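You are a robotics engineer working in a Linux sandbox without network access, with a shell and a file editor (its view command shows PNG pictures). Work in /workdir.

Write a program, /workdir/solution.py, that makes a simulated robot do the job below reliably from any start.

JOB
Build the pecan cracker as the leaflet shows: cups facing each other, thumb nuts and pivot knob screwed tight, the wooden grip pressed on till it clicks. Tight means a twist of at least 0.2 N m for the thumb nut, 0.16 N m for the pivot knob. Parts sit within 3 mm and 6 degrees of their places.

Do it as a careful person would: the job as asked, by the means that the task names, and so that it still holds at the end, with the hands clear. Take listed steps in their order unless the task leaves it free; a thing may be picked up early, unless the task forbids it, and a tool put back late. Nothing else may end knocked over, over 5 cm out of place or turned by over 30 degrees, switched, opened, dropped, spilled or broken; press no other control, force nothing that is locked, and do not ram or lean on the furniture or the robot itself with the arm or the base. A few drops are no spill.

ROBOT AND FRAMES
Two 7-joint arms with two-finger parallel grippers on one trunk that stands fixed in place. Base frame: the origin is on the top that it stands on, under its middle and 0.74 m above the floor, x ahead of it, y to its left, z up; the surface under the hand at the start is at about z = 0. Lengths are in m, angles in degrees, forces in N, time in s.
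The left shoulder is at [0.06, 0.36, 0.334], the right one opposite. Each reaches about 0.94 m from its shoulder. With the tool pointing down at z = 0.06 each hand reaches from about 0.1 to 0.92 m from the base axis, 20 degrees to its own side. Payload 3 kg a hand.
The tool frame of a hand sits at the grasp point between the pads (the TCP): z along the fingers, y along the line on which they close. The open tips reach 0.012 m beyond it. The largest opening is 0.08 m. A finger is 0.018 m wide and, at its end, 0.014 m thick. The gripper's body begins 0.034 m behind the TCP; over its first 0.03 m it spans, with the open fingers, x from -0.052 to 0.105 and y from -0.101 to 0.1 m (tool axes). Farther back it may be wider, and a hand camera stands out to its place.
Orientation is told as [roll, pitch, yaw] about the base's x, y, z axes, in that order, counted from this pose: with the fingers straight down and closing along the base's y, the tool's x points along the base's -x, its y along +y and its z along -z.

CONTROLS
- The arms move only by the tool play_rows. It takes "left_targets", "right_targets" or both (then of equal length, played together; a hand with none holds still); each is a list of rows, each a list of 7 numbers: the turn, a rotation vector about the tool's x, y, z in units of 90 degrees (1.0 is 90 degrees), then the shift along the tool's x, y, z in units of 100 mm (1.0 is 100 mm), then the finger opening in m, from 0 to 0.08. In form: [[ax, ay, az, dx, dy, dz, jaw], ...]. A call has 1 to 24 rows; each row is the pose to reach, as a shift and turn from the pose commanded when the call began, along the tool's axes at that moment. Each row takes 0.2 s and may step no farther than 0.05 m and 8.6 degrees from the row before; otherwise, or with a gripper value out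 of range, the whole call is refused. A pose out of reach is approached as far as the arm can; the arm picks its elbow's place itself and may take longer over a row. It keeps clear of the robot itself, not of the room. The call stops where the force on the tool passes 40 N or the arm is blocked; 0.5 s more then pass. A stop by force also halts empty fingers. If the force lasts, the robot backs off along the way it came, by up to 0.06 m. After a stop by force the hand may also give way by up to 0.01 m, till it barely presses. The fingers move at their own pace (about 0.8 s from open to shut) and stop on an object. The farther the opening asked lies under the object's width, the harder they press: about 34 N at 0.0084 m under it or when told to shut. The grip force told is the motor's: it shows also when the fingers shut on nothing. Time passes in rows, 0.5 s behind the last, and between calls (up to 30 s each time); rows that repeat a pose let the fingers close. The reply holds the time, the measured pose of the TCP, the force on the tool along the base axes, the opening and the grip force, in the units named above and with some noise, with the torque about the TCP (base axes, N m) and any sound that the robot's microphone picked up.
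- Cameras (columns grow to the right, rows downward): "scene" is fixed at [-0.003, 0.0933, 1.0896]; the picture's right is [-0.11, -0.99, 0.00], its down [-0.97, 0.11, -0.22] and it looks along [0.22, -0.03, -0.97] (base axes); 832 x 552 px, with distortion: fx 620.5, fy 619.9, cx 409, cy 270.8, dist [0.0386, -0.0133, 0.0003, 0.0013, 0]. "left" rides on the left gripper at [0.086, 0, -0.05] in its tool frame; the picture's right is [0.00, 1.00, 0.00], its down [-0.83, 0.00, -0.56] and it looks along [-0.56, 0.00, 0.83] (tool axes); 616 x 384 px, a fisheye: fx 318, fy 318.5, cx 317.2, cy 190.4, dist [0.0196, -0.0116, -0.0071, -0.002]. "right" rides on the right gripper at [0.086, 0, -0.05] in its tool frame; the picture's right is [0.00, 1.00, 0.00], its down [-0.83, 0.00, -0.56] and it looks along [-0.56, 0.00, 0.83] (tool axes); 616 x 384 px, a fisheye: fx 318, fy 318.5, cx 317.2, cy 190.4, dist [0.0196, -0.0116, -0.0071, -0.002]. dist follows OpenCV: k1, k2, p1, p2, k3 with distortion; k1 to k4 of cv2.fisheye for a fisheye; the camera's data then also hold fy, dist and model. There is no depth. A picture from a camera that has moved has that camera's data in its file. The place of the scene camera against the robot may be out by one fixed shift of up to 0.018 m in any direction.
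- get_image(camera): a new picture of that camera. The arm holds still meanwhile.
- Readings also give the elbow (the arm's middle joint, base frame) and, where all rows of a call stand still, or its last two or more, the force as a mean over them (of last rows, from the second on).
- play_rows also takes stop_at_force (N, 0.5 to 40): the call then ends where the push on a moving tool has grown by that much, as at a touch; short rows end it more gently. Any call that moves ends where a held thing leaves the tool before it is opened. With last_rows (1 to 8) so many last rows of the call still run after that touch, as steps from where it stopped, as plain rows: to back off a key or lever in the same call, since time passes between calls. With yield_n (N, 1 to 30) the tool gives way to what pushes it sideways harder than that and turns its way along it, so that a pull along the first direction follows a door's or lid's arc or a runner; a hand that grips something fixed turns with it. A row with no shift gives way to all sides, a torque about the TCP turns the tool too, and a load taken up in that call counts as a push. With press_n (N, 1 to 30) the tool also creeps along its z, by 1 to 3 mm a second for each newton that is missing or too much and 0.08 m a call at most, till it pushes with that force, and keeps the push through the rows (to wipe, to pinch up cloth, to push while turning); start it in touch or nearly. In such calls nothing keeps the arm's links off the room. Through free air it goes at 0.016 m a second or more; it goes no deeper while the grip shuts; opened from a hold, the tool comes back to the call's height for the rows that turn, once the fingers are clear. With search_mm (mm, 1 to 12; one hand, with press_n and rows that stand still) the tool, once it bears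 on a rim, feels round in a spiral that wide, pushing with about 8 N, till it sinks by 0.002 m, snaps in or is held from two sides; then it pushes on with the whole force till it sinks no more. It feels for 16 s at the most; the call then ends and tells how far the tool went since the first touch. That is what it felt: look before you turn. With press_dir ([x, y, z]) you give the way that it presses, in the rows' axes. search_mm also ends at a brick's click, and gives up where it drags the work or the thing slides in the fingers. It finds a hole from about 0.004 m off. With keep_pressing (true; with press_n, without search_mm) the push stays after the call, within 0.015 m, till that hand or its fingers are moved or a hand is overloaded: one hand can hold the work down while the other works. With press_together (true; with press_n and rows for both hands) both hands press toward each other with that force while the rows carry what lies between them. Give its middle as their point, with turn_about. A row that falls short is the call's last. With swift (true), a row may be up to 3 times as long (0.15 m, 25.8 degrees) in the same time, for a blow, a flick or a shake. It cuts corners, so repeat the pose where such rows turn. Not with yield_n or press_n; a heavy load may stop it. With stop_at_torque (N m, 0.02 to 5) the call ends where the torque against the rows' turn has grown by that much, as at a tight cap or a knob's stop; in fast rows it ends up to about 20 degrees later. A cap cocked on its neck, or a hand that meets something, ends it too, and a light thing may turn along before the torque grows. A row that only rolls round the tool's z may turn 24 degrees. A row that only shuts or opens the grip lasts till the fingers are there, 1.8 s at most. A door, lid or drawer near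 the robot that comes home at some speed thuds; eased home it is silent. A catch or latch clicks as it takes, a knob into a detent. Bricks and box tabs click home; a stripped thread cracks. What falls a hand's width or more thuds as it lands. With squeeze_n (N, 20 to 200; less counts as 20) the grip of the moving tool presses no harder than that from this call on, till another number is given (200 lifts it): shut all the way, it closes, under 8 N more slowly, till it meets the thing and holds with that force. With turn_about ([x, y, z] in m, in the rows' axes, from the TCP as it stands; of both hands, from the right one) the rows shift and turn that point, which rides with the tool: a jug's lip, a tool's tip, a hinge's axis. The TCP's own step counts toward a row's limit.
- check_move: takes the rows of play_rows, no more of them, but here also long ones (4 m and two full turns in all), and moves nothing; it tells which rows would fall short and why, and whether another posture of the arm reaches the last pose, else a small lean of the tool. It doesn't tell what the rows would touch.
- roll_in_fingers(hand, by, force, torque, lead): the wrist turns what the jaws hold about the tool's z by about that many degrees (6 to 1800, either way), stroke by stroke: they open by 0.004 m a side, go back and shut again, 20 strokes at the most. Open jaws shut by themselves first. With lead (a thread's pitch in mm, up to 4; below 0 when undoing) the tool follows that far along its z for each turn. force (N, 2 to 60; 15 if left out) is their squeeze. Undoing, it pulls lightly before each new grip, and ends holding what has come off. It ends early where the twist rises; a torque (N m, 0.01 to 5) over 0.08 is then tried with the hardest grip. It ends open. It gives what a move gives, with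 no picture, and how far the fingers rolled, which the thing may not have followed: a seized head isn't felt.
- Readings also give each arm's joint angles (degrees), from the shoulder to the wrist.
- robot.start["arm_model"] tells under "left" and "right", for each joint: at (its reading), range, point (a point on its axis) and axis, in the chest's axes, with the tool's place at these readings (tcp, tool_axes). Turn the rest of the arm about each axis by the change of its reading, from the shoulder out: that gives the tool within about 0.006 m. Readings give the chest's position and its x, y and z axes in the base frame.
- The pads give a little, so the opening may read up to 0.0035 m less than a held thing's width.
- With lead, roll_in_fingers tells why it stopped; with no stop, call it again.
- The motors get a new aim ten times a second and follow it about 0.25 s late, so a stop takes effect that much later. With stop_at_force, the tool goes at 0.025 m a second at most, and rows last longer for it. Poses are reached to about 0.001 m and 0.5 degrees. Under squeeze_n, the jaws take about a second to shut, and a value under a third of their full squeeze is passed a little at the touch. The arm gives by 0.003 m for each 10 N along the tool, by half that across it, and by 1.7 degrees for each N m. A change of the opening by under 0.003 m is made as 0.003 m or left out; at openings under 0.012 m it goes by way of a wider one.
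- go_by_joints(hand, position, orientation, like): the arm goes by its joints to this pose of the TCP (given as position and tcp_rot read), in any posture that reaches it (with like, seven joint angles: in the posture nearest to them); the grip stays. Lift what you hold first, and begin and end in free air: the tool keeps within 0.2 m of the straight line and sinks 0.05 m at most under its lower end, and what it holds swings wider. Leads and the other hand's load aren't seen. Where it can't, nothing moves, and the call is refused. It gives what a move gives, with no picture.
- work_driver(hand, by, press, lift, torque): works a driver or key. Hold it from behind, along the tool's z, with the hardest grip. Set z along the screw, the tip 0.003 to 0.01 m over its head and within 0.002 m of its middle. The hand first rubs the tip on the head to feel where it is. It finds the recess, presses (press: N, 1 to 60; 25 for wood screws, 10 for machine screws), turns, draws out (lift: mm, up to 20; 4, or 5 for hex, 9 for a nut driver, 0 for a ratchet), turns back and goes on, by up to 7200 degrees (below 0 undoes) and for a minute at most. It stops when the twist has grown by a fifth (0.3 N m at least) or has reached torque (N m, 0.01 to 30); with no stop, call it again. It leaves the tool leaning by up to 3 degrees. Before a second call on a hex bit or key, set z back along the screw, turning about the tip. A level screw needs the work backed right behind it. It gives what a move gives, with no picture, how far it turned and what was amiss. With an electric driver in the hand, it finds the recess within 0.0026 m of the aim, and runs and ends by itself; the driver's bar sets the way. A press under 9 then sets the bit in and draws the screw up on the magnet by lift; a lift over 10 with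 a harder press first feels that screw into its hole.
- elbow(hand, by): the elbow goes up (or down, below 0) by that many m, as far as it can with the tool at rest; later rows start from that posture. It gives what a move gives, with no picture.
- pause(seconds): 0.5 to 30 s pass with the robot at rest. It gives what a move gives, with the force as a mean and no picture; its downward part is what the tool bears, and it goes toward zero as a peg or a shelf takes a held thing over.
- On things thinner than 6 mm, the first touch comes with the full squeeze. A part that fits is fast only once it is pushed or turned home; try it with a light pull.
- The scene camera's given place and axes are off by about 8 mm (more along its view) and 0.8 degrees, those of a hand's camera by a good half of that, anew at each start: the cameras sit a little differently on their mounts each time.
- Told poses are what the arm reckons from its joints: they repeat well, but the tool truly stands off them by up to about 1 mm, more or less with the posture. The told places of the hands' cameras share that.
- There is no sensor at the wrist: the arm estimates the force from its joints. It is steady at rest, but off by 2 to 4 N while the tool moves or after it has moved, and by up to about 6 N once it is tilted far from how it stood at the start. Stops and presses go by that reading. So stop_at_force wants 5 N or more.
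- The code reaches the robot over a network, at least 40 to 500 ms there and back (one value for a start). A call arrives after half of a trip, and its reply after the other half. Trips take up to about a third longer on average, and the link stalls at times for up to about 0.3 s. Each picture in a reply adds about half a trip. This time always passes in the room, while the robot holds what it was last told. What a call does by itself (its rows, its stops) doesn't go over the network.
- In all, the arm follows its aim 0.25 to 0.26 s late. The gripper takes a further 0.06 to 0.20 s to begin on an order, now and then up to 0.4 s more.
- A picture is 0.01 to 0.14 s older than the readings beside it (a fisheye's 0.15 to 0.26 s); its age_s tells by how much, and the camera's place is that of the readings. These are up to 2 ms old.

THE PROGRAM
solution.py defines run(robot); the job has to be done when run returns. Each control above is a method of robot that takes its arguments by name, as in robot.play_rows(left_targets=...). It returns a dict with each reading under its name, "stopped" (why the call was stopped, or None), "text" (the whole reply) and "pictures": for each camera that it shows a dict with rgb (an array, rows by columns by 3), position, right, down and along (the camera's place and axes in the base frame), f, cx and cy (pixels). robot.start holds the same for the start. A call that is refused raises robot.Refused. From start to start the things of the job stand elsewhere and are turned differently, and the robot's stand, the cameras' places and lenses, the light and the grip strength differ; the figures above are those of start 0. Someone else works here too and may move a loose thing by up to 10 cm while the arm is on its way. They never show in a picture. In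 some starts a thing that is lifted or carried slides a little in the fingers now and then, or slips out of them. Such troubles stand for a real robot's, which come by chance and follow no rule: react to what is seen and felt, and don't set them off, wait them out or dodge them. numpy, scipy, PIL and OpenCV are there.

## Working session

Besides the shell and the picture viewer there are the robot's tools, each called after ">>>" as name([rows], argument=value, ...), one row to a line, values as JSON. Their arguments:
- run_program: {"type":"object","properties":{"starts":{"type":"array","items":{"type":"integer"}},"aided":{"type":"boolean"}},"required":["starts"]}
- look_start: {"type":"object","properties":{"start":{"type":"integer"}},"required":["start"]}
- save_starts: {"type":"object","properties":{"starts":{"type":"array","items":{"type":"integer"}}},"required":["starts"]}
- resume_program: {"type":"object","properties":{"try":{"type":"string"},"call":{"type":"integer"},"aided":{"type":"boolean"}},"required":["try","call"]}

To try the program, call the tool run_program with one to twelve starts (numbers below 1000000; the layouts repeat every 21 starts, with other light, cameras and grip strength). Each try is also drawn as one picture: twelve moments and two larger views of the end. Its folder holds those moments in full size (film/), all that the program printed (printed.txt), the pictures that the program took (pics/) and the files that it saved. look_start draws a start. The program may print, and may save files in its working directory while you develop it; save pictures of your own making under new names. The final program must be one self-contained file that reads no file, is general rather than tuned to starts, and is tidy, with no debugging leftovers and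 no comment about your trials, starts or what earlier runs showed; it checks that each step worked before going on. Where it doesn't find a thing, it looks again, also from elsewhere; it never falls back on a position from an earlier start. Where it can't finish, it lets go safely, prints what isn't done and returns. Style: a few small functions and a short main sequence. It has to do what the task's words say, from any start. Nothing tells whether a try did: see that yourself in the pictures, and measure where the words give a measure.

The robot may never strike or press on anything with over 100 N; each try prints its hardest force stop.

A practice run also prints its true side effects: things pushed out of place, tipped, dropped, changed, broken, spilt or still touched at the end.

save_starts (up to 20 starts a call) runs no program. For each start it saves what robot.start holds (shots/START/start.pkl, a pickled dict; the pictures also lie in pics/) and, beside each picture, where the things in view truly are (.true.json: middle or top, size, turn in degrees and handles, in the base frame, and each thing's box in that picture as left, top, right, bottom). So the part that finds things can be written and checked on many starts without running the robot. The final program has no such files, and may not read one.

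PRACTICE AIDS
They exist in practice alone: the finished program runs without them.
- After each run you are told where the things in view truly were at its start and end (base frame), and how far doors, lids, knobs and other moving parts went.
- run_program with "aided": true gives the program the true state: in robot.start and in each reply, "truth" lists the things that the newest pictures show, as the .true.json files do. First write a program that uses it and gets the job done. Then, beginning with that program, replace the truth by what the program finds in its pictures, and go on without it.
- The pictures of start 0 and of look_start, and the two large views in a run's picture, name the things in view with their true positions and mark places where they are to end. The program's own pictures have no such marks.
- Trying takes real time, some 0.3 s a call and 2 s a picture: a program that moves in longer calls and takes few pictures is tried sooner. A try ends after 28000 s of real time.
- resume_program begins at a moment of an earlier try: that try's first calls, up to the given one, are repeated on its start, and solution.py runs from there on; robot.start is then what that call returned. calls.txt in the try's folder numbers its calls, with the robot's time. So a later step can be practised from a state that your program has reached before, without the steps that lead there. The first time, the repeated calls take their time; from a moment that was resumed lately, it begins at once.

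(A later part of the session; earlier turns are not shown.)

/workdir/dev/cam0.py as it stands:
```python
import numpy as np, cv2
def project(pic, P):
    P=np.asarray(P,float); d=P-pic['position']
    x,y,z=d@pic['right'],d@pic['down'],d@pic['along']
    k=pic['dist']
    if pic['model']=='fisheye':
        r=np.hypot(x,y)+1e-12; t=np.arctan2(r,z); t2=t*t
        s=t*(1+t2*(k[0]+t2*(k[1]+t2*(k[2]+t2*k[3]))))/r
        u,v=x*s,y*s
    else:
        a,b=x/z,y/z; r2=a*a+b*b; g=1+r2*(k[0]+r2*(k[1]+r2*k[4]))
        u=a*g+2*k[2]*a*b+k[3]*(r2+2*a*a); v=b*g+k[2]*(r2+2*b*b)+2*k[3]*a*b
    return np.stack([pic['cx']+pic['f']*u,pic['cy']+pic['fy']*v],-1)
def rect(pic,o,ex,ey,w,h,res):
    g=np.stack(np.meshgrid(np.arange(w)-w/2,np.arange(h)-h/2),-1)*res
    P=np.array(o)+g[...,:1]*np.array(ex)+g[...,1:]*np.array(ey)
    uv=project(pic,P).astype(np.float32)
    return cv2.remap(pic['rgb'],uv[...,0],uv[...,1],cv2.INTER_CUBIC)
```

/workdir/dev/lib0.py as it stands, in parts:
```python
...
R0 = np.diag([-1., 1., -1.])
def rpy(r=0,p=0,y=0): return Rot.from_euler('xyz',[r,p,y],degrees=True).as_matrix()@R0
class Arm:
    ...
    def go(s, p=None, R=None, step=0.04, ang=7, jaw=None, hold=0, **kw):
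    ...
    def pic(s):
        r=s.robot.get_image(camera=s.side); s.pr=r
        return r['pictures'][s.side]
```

>>> run_program(starts=[0], aided=true)

```text
start 0: the program ran to its end; ended at 32 s after 33 calls; force stops 0; side effects: none; picture: runs/006_start0/film.png
truly, at the start (base frame, m): cracker base middle [0.355, 0.05, 0.038], turned -90.0 degrees; shell pan middle [0.456, 0.353, 0.006], turned -99.0 degrees; anvil block middle [0.239, 0.307, 0.016], turned -154.0 degrees; ram bar middle [0.147, 0.066, 0.017], turned 159.0 degrees; keeper plate middle [0.117, 0.19, 0.004], turned 15.0 degrees; pivot spacer middle [0.235, -0.095, 0.01], turned -140.0 degrees; cracker lever middle [0.312, -0.176, 0.013], turned -76.0 degrees; toggle link middle [0.514, -0.288, 0.004], turned 125.0 degrees; shell guard middle [0.293, 0.393, 0.029], turned -109.0 degrees; thumb nut middle [0.488, 0.179, 0.007], turned 45.0 degrees; thumb nut middle [0.464, 0.11, 0.007], turned 91.0 degrees; thumb nut middle [0.411, 0.277, 0.007], turned -102.0 degrees; pivot knob middle [0.174, -0.038, 0.008], turned 146.0 degrees; lever grip middle [0.026, -0.18, 0.014], turned -23.0 degrees; leaflet middle [0.631, 0.02, 0.133], turned -90.0 degrees
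truly, at the end (base frame, m): cracker base middle [0.355, 0.05, 0.038], turned -90.0 degrees; shell pan middle [0.456, 0.353, 0.006], turned -99.0 degrees; anvil block middle [0.239, 0.307, 0.016], turned -154.0 degrees; ram bar middle [0.147, 0.066, 0.017], turned 159.0 degrees; keeper plate middle [0.117, 0.19, 0.004], turned 15.0 degrees; pivot spacer middle [0.235, -0.095, 0.01], turned -140.0 degrees; cracker lever middle [0.312, -0.176, 0.013], turned -76.0 degrees; toggle link middle [0.514, -0.288, 0.004], turned 125.0 degrees; shell guard middle [0.293, 0.393, 0.029], turned -109.0 degrees; thumb nut middle [0.488, 0.179, 0.007], turned 45.0 degrees; thumb nut middle [0.464, 0.11, 0.007], turned 91.0 degrees; thumb nut middle [0.411, 0.277, 0.007], turned -102.0 degrees; pivot knob middle [0.174, -0.038, 0.008], turned 146.0 degrees; lever grip middle [0.026, -0.18, 0.014], turned -23.0 degrees; leaflet middle [0.643, 0.032, 0.133], turned -89.0 degrees
time_s: 31.5
left_position: [0.4511, 0.4987, 0.3498]
left_tcp_rot: [0.0, 0.0, 0.0]
left_contact_force: [2.8, 1.4, -0.2]
left_wrist_torque: [-0.16, 0.33, -0.02]
left_width: 0.08
left_finger_force: 0.1
left_joint angles: [-7.2, -24.4, -11.3, 140.6, -5.2, 63.5, -15.2]
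left_elbow: [0.0011, 0.3689, 0.6549]
right_position: [0.4498, -0.1003, 0.2993]
right_tcp_rot: [0.1, -0.1, 0.0]
right_contact_force: [-2.4, -0.3, 1.9]
right_wrist_torque: [-0.12, -0.32, -0.24]
right_width: 0.08
right_finger_force: 0.1
right_joint angles: [7.9, -12.6, 25.1, 136.5, 6.5, 54.9, 28.6]
right_elbow: [0.059, -0.3249, 0.6591]
right joints allow a turn about the tool's z of: [120.0, -240.0]
chest position: [-0.0001, -0.0001, 0.334]
chest axes: [[1.0, -0.0001, 0.0], [0.0001, 1.0, 0.0], [0.0, 0.0, 1.0]]
```

```bash
cd /workdir; python3 -c "
import cv2,numpy as np
import pickle
P=pickle.load(open('runs/006_start0/leaf.pkl','rb'))
ims=[p['rgb'][::-1,::-1,::-1] for p in P]
R=[ims[0:5][::-1],ims[5:10],ims[10:15][::-1]]
cv2.imwrite('tmp/a.png',np.vstack([np.hstack([cv2.resize(i[40:384,130:470],None,fx=1.2,fy=1.2,interpolation=cv2.INTER_CUBIC) for i in r]) for r in R]))
"
```

```text
(no output)
```

View /workdir/tmp/a.png

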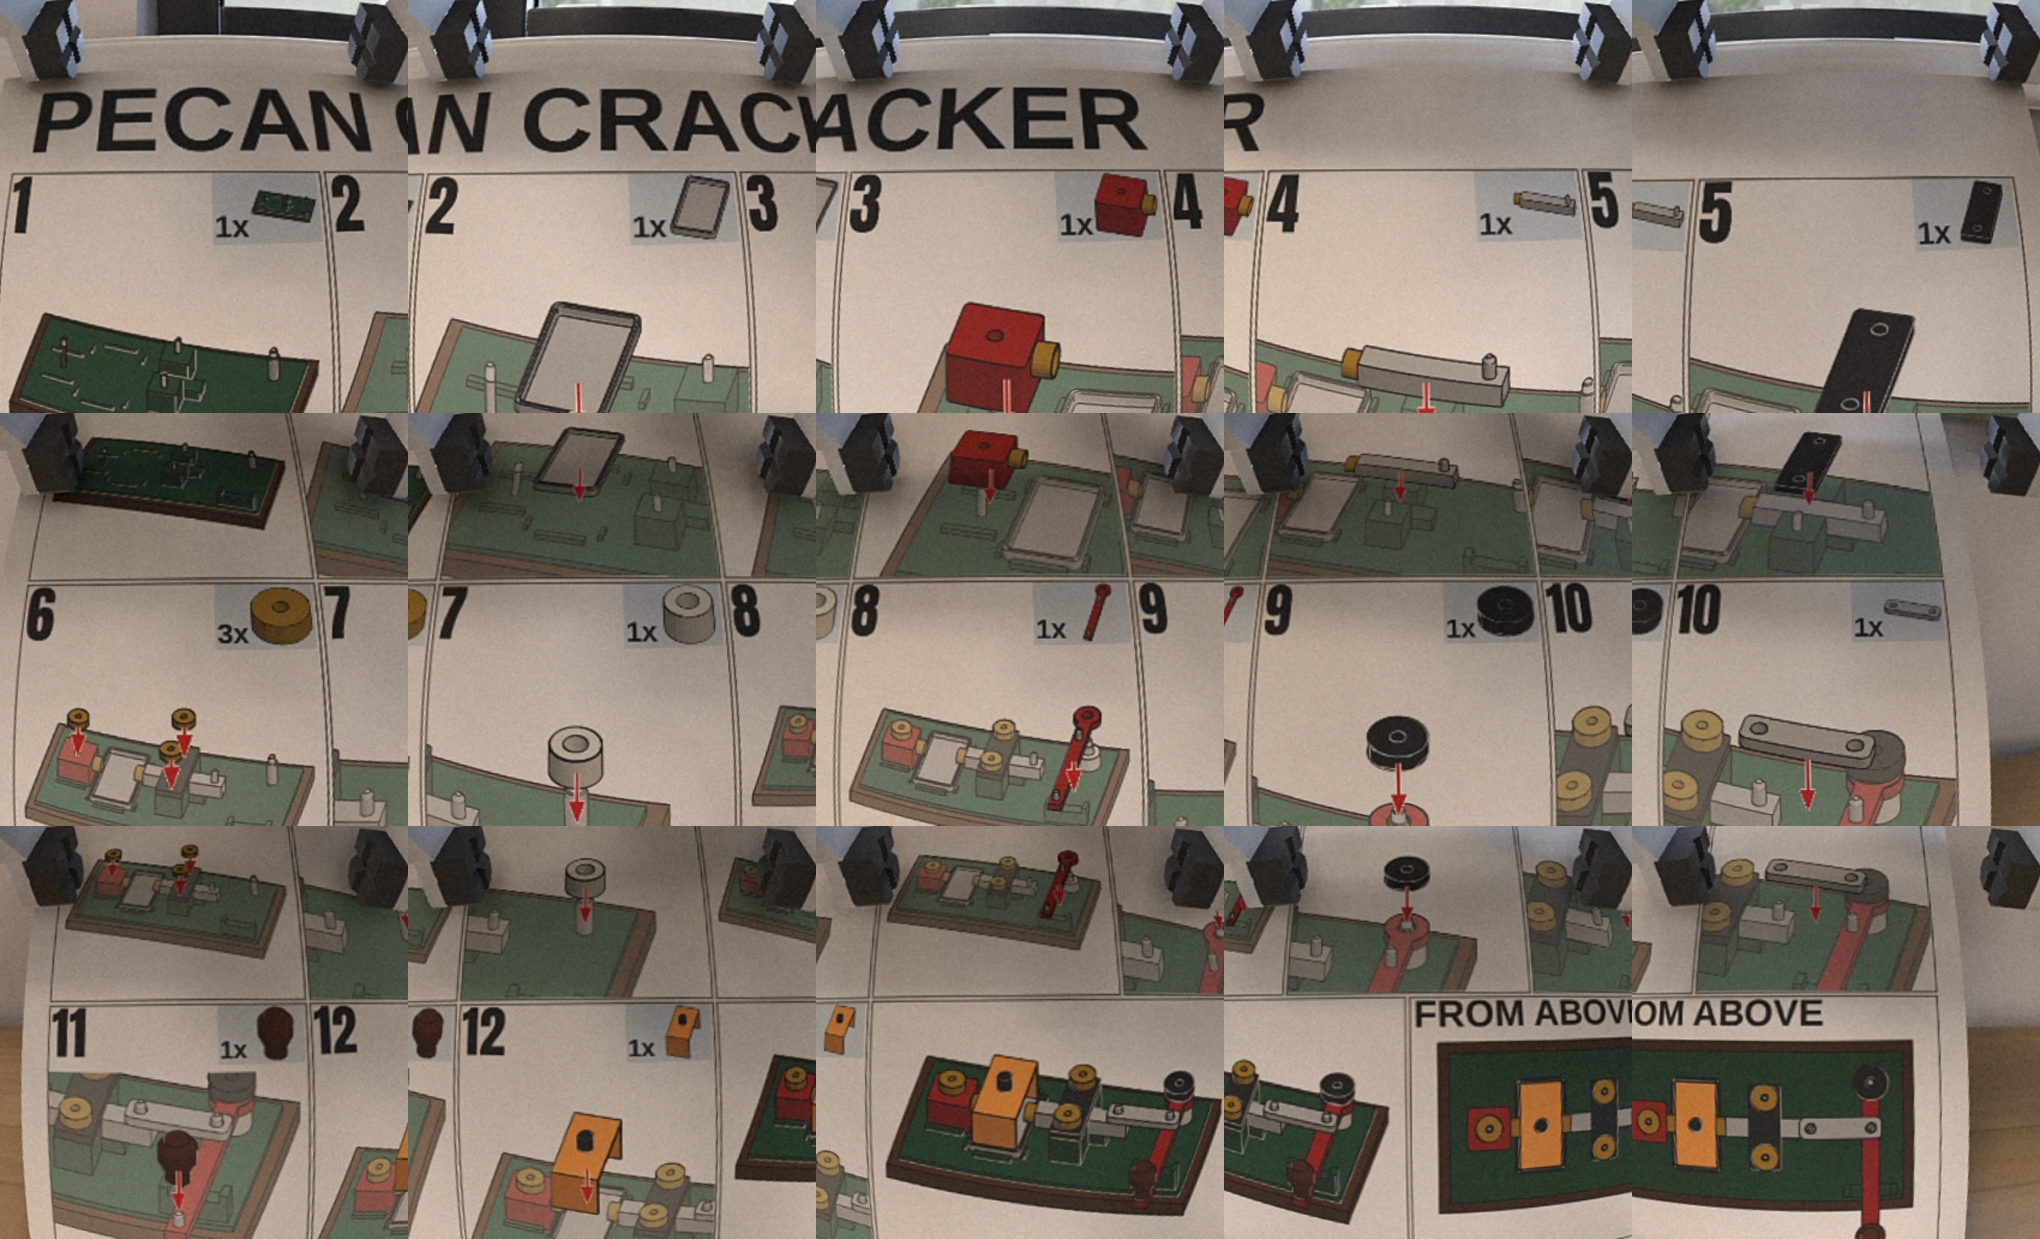

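```bash
cd /workdir; cat >> dev/lib0.py <<'EOF'
def yaw_of(R):
    return Rot.from_matrix(R@R0).as_euler('xyz',degrees=True)[2]
def goy(a,p,yaw,pitch=0,roll=0,**kw):
    # unwrapped yaw tracking
    y0=getattr(a,'yaw',0.); p0=a.cp.copy(); p=np.array(p,float)
    n=max(1,int(np.ceil(abs(yaw-y0)/150)))
    for i in range(1,n+1):
        r=a.go(p0+(p-p0)*i/n,rpy(roll,pitch,y0+(yaw-y0)*i/n),**kw)
    a.yaw=yaw
    return r
def azim(a,p): return np.degrees(np.arctan2(p[1]-(0.36 if a.side=='left' else -0.36),p[0]-0.06))
EOF
cat > dev/e3.py <<'EOF'
def run(robot):
    L,Rr=Arm(robot,'left'),Arm(robot,'right')
    T=robot.start['truth']
    out=[]
    def shot(a,name):
        p=a.pic(); p['tcp']=a.p.copy(); p['R']=a.R.copy(); p['name']=name; p['side']=a.side; p['q']=a.q.copy(); out.append(p)
    L.go([0.4,0.55,0.35]); Rr.go([0.35,-0.1,0.32])
    for yaw,p in [(0,(0.38,0.05,0.25)),(90,(0.355,0.1,0.25)),(180,(0.3,0.05,0.22)),(-60,(0.355,0.0,0.25))]:
        goy(Rr,p,yaw,hold=2); shot(Rr,'base')
    for y in (-0.06,0.04,0.14):
      for yaw in (-60,0,90,180)[::-1 if y==0.04 else 1]:
        goy(Rr,(0.355,y,0.11),yaw,hold=2); shot(Rr,'base')
    goy(Rr,(0.355,0.0,0.2),0)
    goy(Rr,(0.4,-0.4,0.25),0)
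    for a in (Rr,L):
      for t in T:
        c=np.array(t['centre'])
        if t['name'] in('leaflet','cracker base') or (c[1]>0.1)!=(a is L): continue
        if t['name']=='thumb nut' and c[0]>0.45: continue
        al=azim(a,c); sg=1 if a is Rr else -1
        z=0.085 if t['name'] in('shell guard','cracker lever') else 0.065
        near=np.hypot(c[0]-0.06,abs(c[1])-0.36)<0.27
        offs=(100,180) if near else (-90,0,90,180)
        goy(a,(c[0],c[1],0.2),al+sg*offs[0])
        for o in offs:
            yw=al+sg*o; d=np.array([np.cos(np.radians(yw)),np.sin(np.radians(yw))])*0.015
            goy(a,(c[0]+d[0],c[1]+d[1],z),yw,hold=2); shot(a,t['name'])
            if np.linalg.norm(a.p[:2]-c[:2]-d)>0.003: print(t['name'],o,a.r['text'])
        a.go([c[0],c[1],0.2])
      goy(a,(0.4,-0.4*sg,0.25),0)
    for yaw,p in [(0,(0.38,0.05,0.25)),(-90,(0.355,0.0,0.25)),(-180,(0.3,0.05,0.22)),(60,(0.355,0.1,0.25))]:
        goy(L,p,yaw,hold=2); shot(L,'base')
    pickle.dump(out,open('views.pkl','wb'))
EOF
cat dev/lib0.py dev/e3.py > solution.py
```

```text
(no output)
```

>>> run_program(starts=[0], aided=true)

```text
start 0: the program ran to its end; ended at 263 s after 151 calls; force stops 2, the hardest at 44 N; side effects: none; picture: runs/007_start0/film.png
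truly, at the start (base frame, m): cracker base middle [0.355, 0.05, 0.038], turned -90.0 degrees; shell pan middle [0.456, 0.353, 0.006], turned -99.0 degrees; anvil block middle [0.239, 0.307, 0.016], turned -154.0 degrees; ram bar middle [0.147, 0.066, 0.017], turned 159.0 degrees; keeper plate middle [0.117, 0.19, 0.004], turned 15.0 degrees; pivot spacer middle [0.235, -0.095, 0.01], turned -140.0 degrees; cracker lever middle [0.312, -0.176, 0.013], turned -76.0 degrees; toggle link middle [0.514, -0.288, 0.004], turned 125.0 degrees; shell guard middle [0.293, 0.393, 0.029], turned -109.0 degrees; thumb nut middle [0.488, 0.179, 0.007], turned 45.0 degrees; thumb nut middle [0.464, 0.11, 0.007], turned 91.0 degrees; thumb nut middle [0.411, 0.277, 0.007], turned -102.0 degrees; pivot knob middle [0.174, -0.038, 0.008], turned 146.0 degrees; lever grip middle [0.026, -0.18, 0.014], turned -23.0 degrees; leaflet middle [0.631, 0.02, 0.133], turned -90.0 degrees
truly, at the end (base frame, m): cracker base middle [0.353, 0.056, 0.038], turned -92.0 degrees; shell pan middle [0.456, 0.353, 0.006], turned -99.0 degrees; anvil block middle [0.239, 0.307, 0.016], turned -154.0 degrees; ram bar middle [0.147, 0.066, 0.017], turned 159.0 degrees; keeper plate middle [0.117, 0.19, 0.004], turned 15.0 degrees; pivot spacer middle [0.235, -0.095, 0.01], turned -140.0 degrees; cracker lever middle [0.312, -0.176, 0.013], turned -76.0 degrees; toggle link middle [0.514, -0.288, 0.004], turned 125.0 degrees; shell guard middle [0.293, 0.393, 0.029], turned -109.0 degrees; thumb nut middle [0.488, 0.179, 0.007], turned 45.0 degrees; thumb nut middle [0.464, 0.11, 0.007], turned 91.0 degrees; thumb nut middle [0.411, 0.277, 0.007], turned -102.0 degrees; pivot knob middle [0.174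, -0.038, 0.008], turned 146.0 degrees; lever grip middle [0.026, -0.18, 0.014], turned -23.0 degrees; leaflet middle [0.631, 0.02, 0.133], turned -90.0 degrees
 robot's body; short by 0.017 m and 7.0 degrees)
right_position: [0.1094, -0.1032, 0.2]
right_tcp_rot: [0.2, 0.0, -131.3]
right_contact_force: [-3.4, 1.0, 1.4]
right_wrist_torque: [-0.49, -0.11, -0.02]
right_width: 0.08
right_finger_force: 0.1
right_joint angles: [-56.1, 64.1, 121.9, 173.7, -55.8, 67.7, -110.4]
right_elbow: [0.266, -0.5412, 0.5111]
left joints allow a turn about the tool's z of: [0.0, -210.0]
chest position: [-0.0001, -0.0001, 0.334]
chest axes: [[1.0, 0.0, 0.0], [0.0, 1.0, 0.0], [0.0, 0.0, 1.0]]
stops so far: 2, the hardest at 44 N
shell guard 100 time_s: 212.4
left_position: [0.3194, 0.3235, 0.2002]
left_tcp_rot: [0.0, 0.2, -140.4]
left_contact_force: [1.5, 1.5, -1.6]
left_wrist_torque: [-0.28, 0.2, -0.04]
left_width: 0.08
left_finger_force: 0.1
left_joint angles: [-127.1, 64.3, 121.8, 173.7, -56.1, 67.7, -93.2]
left_elbow: [-0.0451, 0.6139, 0.51]
left hand out of reach, approached as far as the arm can: row 1 (row 1: the arm would meet the robot's body; short by 0.019 m and 7.0 degrees)
right_position: [0.1094, -0.1032, 0.2]
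right_tcp_rot: [0.2, 0.0, -131.3]
right_contact_force: [-3.4, 1.0, 1.4]
right_wrist_torque: [-0.49, -0.12, -0.01]
right_width: 0.08
right_finger_force: 0.0
right_joint angles: [-56.1, 64.1, 121.9, 173.7, -55.8, 67.7, -110.4]
right_elbow: [0.266, -0.5412, 0.5111]
left joints allow a turn about the tool's z of: [0.0, -210.0]
chest position: [-0.0001, -0.0001, 0.334]
chest axes: [[1.0, 0.0, 0.0], [0.0, 1.0, 0.0], [0.0, 0.0, 1.0]]
stops so far: 2, the hardest at 44 N
shell guard 180 time_s: 213.3
left_position: [0.3194, 0.3235, 0.2001]
left_tcp_rot: [0.0, 0.2, -140.4]
left_contact_force: [1.6, 1.4, -1.7]
left_wrist_torque: [-0.27, 0.22, -0.04]
left_width: 0.08
left_finger_force: 0.1
left_joint angles: [-127.1, 64.3, 121.8, 173.7, -56.1, 67.7, -93.2]
left_elbow: [-0.0451, 0.6139, 0.51]
left hand out of reach, approached as far as the arm can: row 1 (row 1: the arm would meet the robot's body; short by 0.028 m and 6.0 degrees)
right_position: [0.1094, -0.1032, 0.2]
right_tcp_rot: [0.2, 0.0, -131.3]
right_contact_force: [-3.5, 1.0, 1.4]
right_wrist_torque: [-0.5, -0.12, 0.0]
right_width: 0.08
right_finger_force: 0.0
right_joint angles: [-56.1, 64.1, 121.9, 173.7, -55.8, 67.7, -110.4]
right_elbow: [0.266, -0.5412, 0.5111]
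left joints allow a turn about the tool's z of: [0.0, -210.0]
chest position: [-0.0001, -0.0001, 0.334]
chest axes: [[1.0, 0.0, 0.0], [0.0, 1.0, 0.0], [0.0, 0.0, 1.0]]
stops so far: 2, the hardest at 44 N
```

```bash
cd /workdir; grep -v -E "^(left|right)_|^chest|allow|stops so" runs/007_start0/printed.txt | cut -c1-250 | head -60; grep -n -B3 -A3 STOP runs/007_start0/printed.txt | head -30
```

```text
STOP stopped in row 7 (right hand): the force on the tool passed its limit at 44 N (the readings are from after the stop); the commanded pose is now the measured one
pivot spacer 90 time_s: 105.3
stopped in row 7 (right hand): the force on the tool passed its limit at 44 N (the readings are from after the stop); the commanded pose is now the measured one
STOP stopped in row 5 (right hand): the force on the tool passed its limit at 44 N (the readings are from after the stop); the commanded pose is now the measured one
pivot spacer 180 time_s: 107.0
stopped in row 5 (right hand): the force on the tool passed its limit at 44 N (the readings are from after the stop); the commanded pose is now the measured one
toggle link 0 time_s: 145.0
lever grip 100 time_s: 178.3
right hand out of reach, approached as far as the arm can: row 1 (row 1: the arm would meet the robot's body; short by 0.037 m and 6.0 degrees)
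lever grip 180 time_s: 179.2
right hand out of reach, approached as far as the arm can: row 1 (row 1: the arm would meet the robot's body; short by 0.023 m and 6.0 degrees)
anvil block 100 time_s: 204.7
left hand out of reach, approached as far as the arm can: row 1 (row 1: the arm would meet the robot's body; short by 0.033 m and 5.0 degrees)
anvil block 180 time_s: 205.6
left hand out of reach, approached as far as the arm can: row 1 (row 1: the arm would meet the robot's body; short by 0.018 m and 6.0 degrees)
keeper plate 100 time_s: 208.2
left hand out of reach, approached as far as the arm can: row 1 (row 1: the arm would meet the robot's body; short by 0.036 m and 4.0 degrees)
keeper plate 180 time_s: 209.1
left hand out of reach, approached as far as the arm can: row 1 (row 1: the arm would meet the robot's body; short by 0.017 m and 7.0 degrees)
shell guard 100 time_s: 212.4
left hand out of reach, approached as far as the arm can: row 1 (row 1: the arm would meet the robot's body; short by 0.019 m and 7.0 degrees)
shell guard 180 time_s: 213.3
left hand out of reach, approached as far as the arm can: row 1 (row 1: the arm would meet the robot's body; short by 0.028 m and 6.0 degrees)
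1:STOP stopped in row 7 (right hand): the force on the tool passed its limit at 44 N (the readings are from after the stop); the commanded pose is now the measured one
2-pivot spacer 90 time_s: 105.3
3-left_position: [0.401, 0.5491, 0.3501]
4-left_tcp_rot: [0.0, 0.0, 0.0]
--
21-chest axes: [[1.0, 0.0, 0.0], [0.0, 1.0, 0.0], [0.0, 0.0, 1.0]]
22-stops so far: 1, the hardest at 44 N
23-stopped in row 7 (right hand): the force on the tool passed its limit at 44 N (the readings are from after the stop); the commanded pose is now the measured one
24:STOP stopped in row 5 (right hand): the force on the tool passed its limit at 44 N (the readings are from after the stop); the commanded pose is now the measured one
25-pivot spacer 180 time_s: 107.0
26-left_position: [0.401, 0.5491, 0.3501]
27-left_tcp_rot: [0.0, 0.0, 0.0]
```

View /workdir/runs/007_start0/film.png

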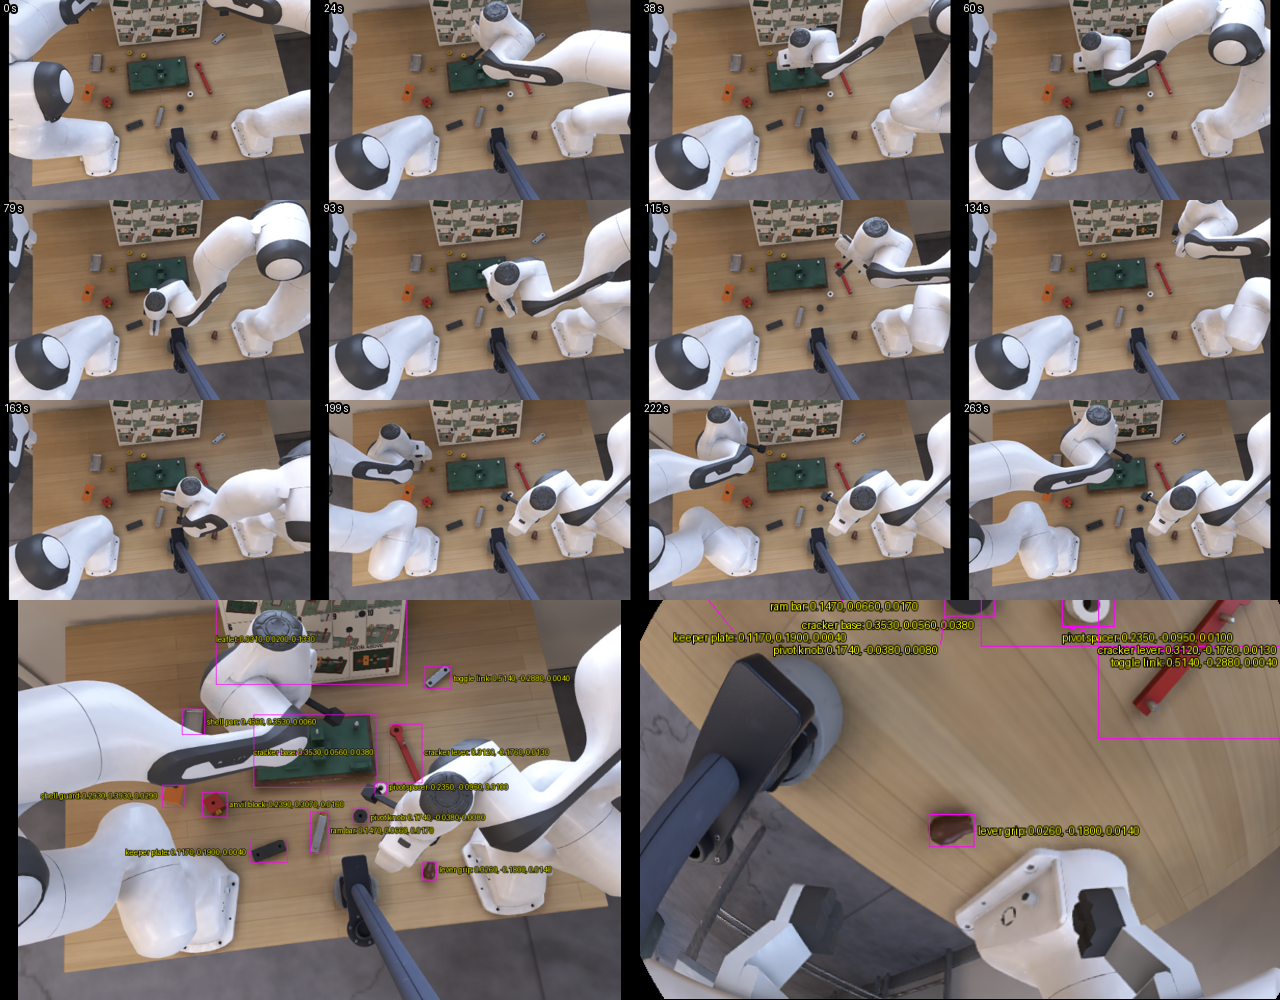

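```bash
cd /workdir; python3 -c "
import cv2,numpy as np
import pickle
P=pickle.load(open('runs/007_start0/views.pkl','rb'))
print([(i,p['name']) for i,p in enumerate(P)])
ims=[p['rgb'][::-1,::-1,::-1] for p in P]
cv2.imwrite('tmp/a.png',np.vstack([np.hstack([ims[i] for i in r]) for r in [(0,1,2),(4,5,6),(8,9,10),(13,14,15)]]))
"
```

```text
[(0, 'base'), (1, 'base'), (2, 'base'), (3, 'base'), (4, 'base'), (5, 'base'), (6, 'base'), (7, 'base'), (8, 'base'), (9, 'base'), (10, 'base'), (11, 'base'), (12, 'base'), (13, 'base'), (14, 'base'), (15, 'base'), (16, 'ram bar'), (17, 'ram bar'), (18, 'ram bar'), (19, 'ram bar'), (20, 'pivot spacer'), (21, 'pivot spacer'), (22, 'pivot spacer'), (23, 'pivot spacer'), (24, 'cracker lever'), (25, 'cracker lever'), (26, 'cracker lever'), (27, 'cracker lever'), (28, 'toggle link'), (29, 'toggle link'), (30, 'toggle link'), (31, 'toggle link'), (32, 'pivot knob'), (33, 'pivot knob'), (34, 'pivot knob'), (35, 'pivot knob'), (36, 'lever grip'), (37, 'lever grip'), (38, 'shell pan'), (39, 'shell pan'), (40, 'shell pan'), (41, 'shell pan'), (42, 'anvil block'), (43, 'anvil block'), (44, 'keeper plate'), (45, 'keeper plate'), (46, 'shell guard'), (47, 'shell guard'), (48, 'thumb nut'), (49, 'thumb nut'), (50, 'thumb nut'), (51, 'thumb nut'), (52, 'base'), (53, 'base'), (54, 'base'), (55, 'base')]
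```

View /workdir/tmp/a.png

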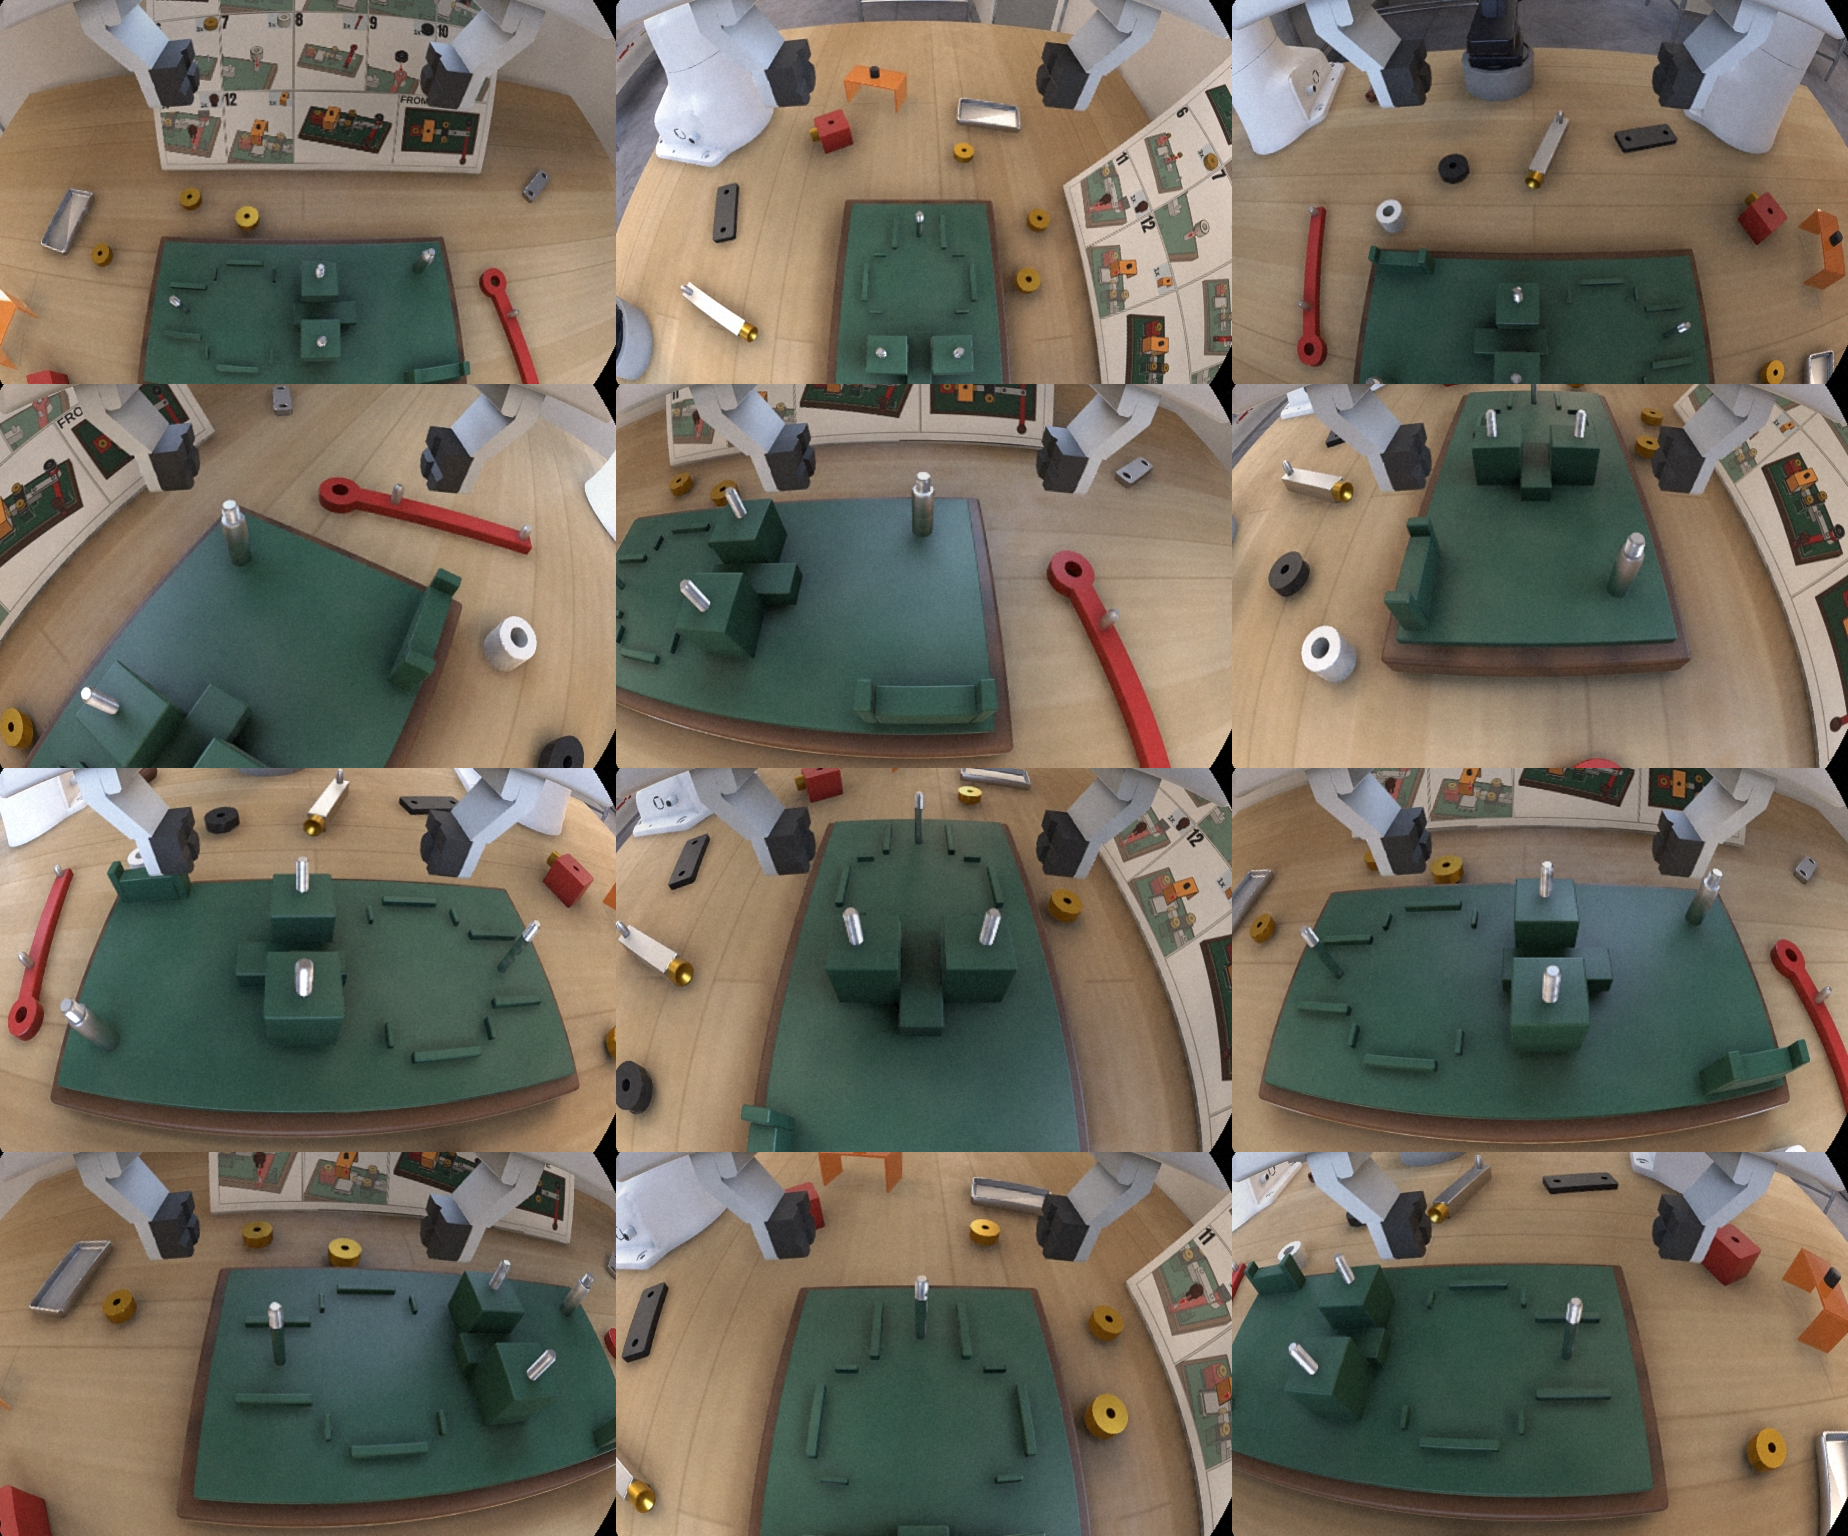

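```bash
cd /workdir; python3 -c "
import cv2,numpy as np
import pickle
P=pickle.load(open('runs/007_start0/views.pkl','rb'))
ims=[cv2.resize(p['rgb'][::-1,::-1,::-1][80:320,140:460],None,fx=1.5,fy=1.5,interpolation=cv2.INTER_CUBIC) for p in P]
cv2.imwrite('tmp/a.png',np.vstack([np.hstack([ims[i] for i in r]) for r in [(16,17,18,19),(28,29,32,20),(38,39,40,41),(48,49,24,25)]]))
"
```

```text
(no output)
```

View /workdir/tmp/a.png

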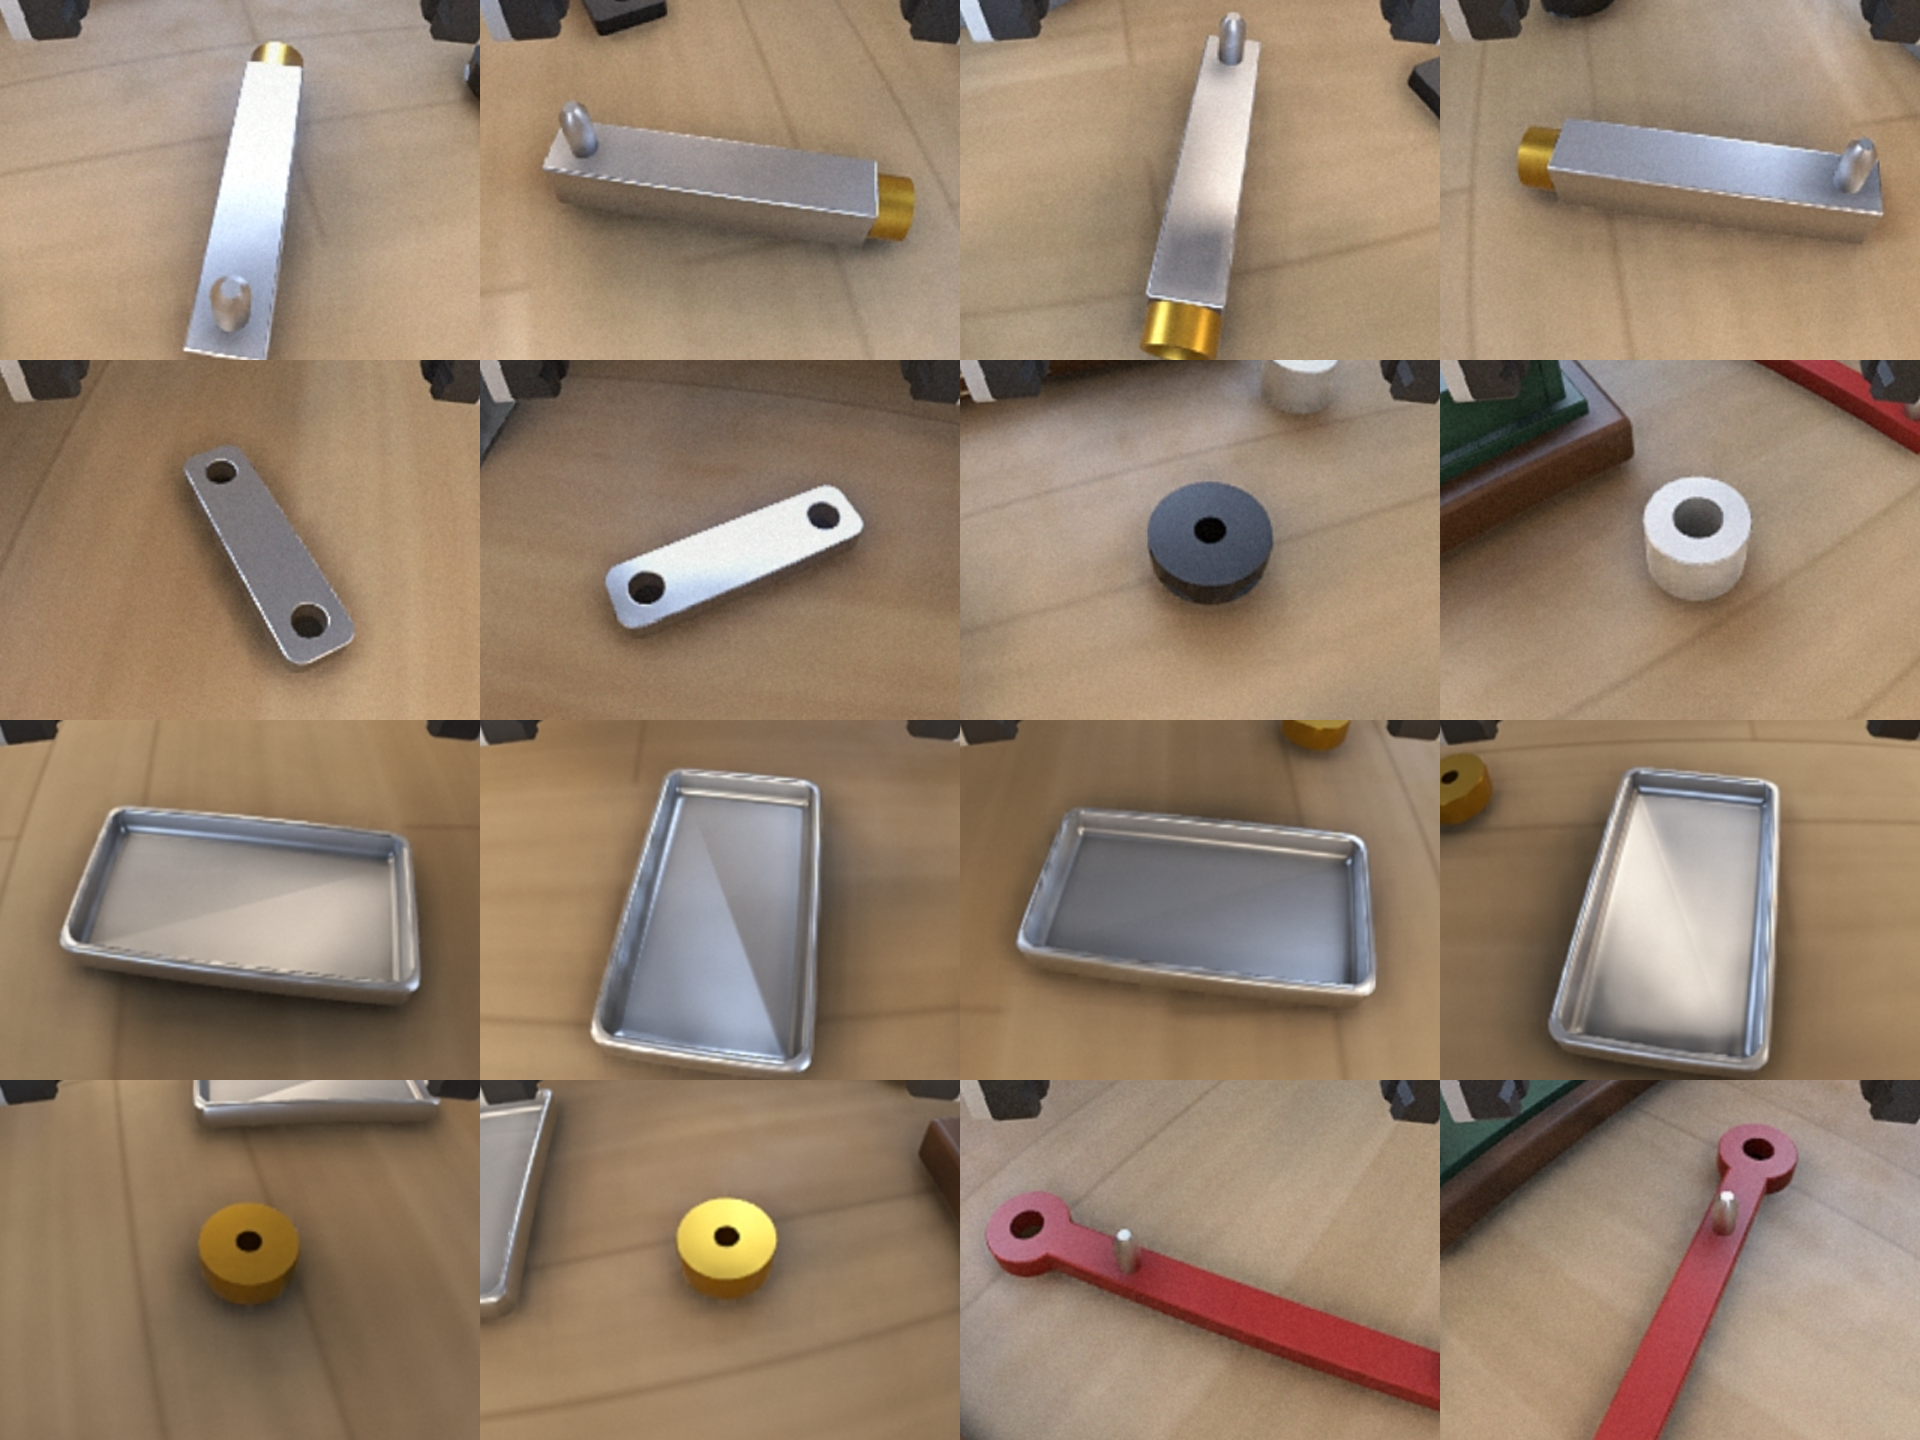

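```bash
cd /workdir; cat > dev/ba0.py <<'EOF'
# feature based hand-eye estimate (offline)
import sys;sys.path.insert(0,'dev')
from cam0 import *
import pickle
from scipy.optimize import least_squares
from scipy.spatial.transform import Rotation as Rot
P=pickle.load(open('runs/007_start0/views.pkl','rb'))
def grid(im,res,o,step=0.01):
    h,w=im.shape[:2]
    for k in range(-30,31):
        c=(0,255,255) if k%5==0 else (90,160,160)
        x=int(round(w/2+k*step/res)); y=int(round(h/2+k*step/res))
        cv2.line(im,(x,0),(x,8 if k%5 else 20),c,1); cv2.line(im,(0,y),(8 if k%5 else 20,y),c,1)
        if k%5==0:
            cv2.putText(im,str(k*10),(x+2,30),0,0.4,c); cv2.putText(im,str(-k*10),(22,y+4),0,0.4,c)
    return im
ims=[grid(rect(P[i],(0.355,0.05,0.022),(0,-1,0),(-1,0,0),1000,600,0.00033333)[:,:,::-1].copy(),0.00033333,0) for i in (0,2,8,10)]
cv2.imwrite('tmp/a.png',np.vstack([np.hstack(ims[:2]),np.hstack(ims[2:])]))
EOF
python3 dev/ba0.py
```

```text
(no output)
```

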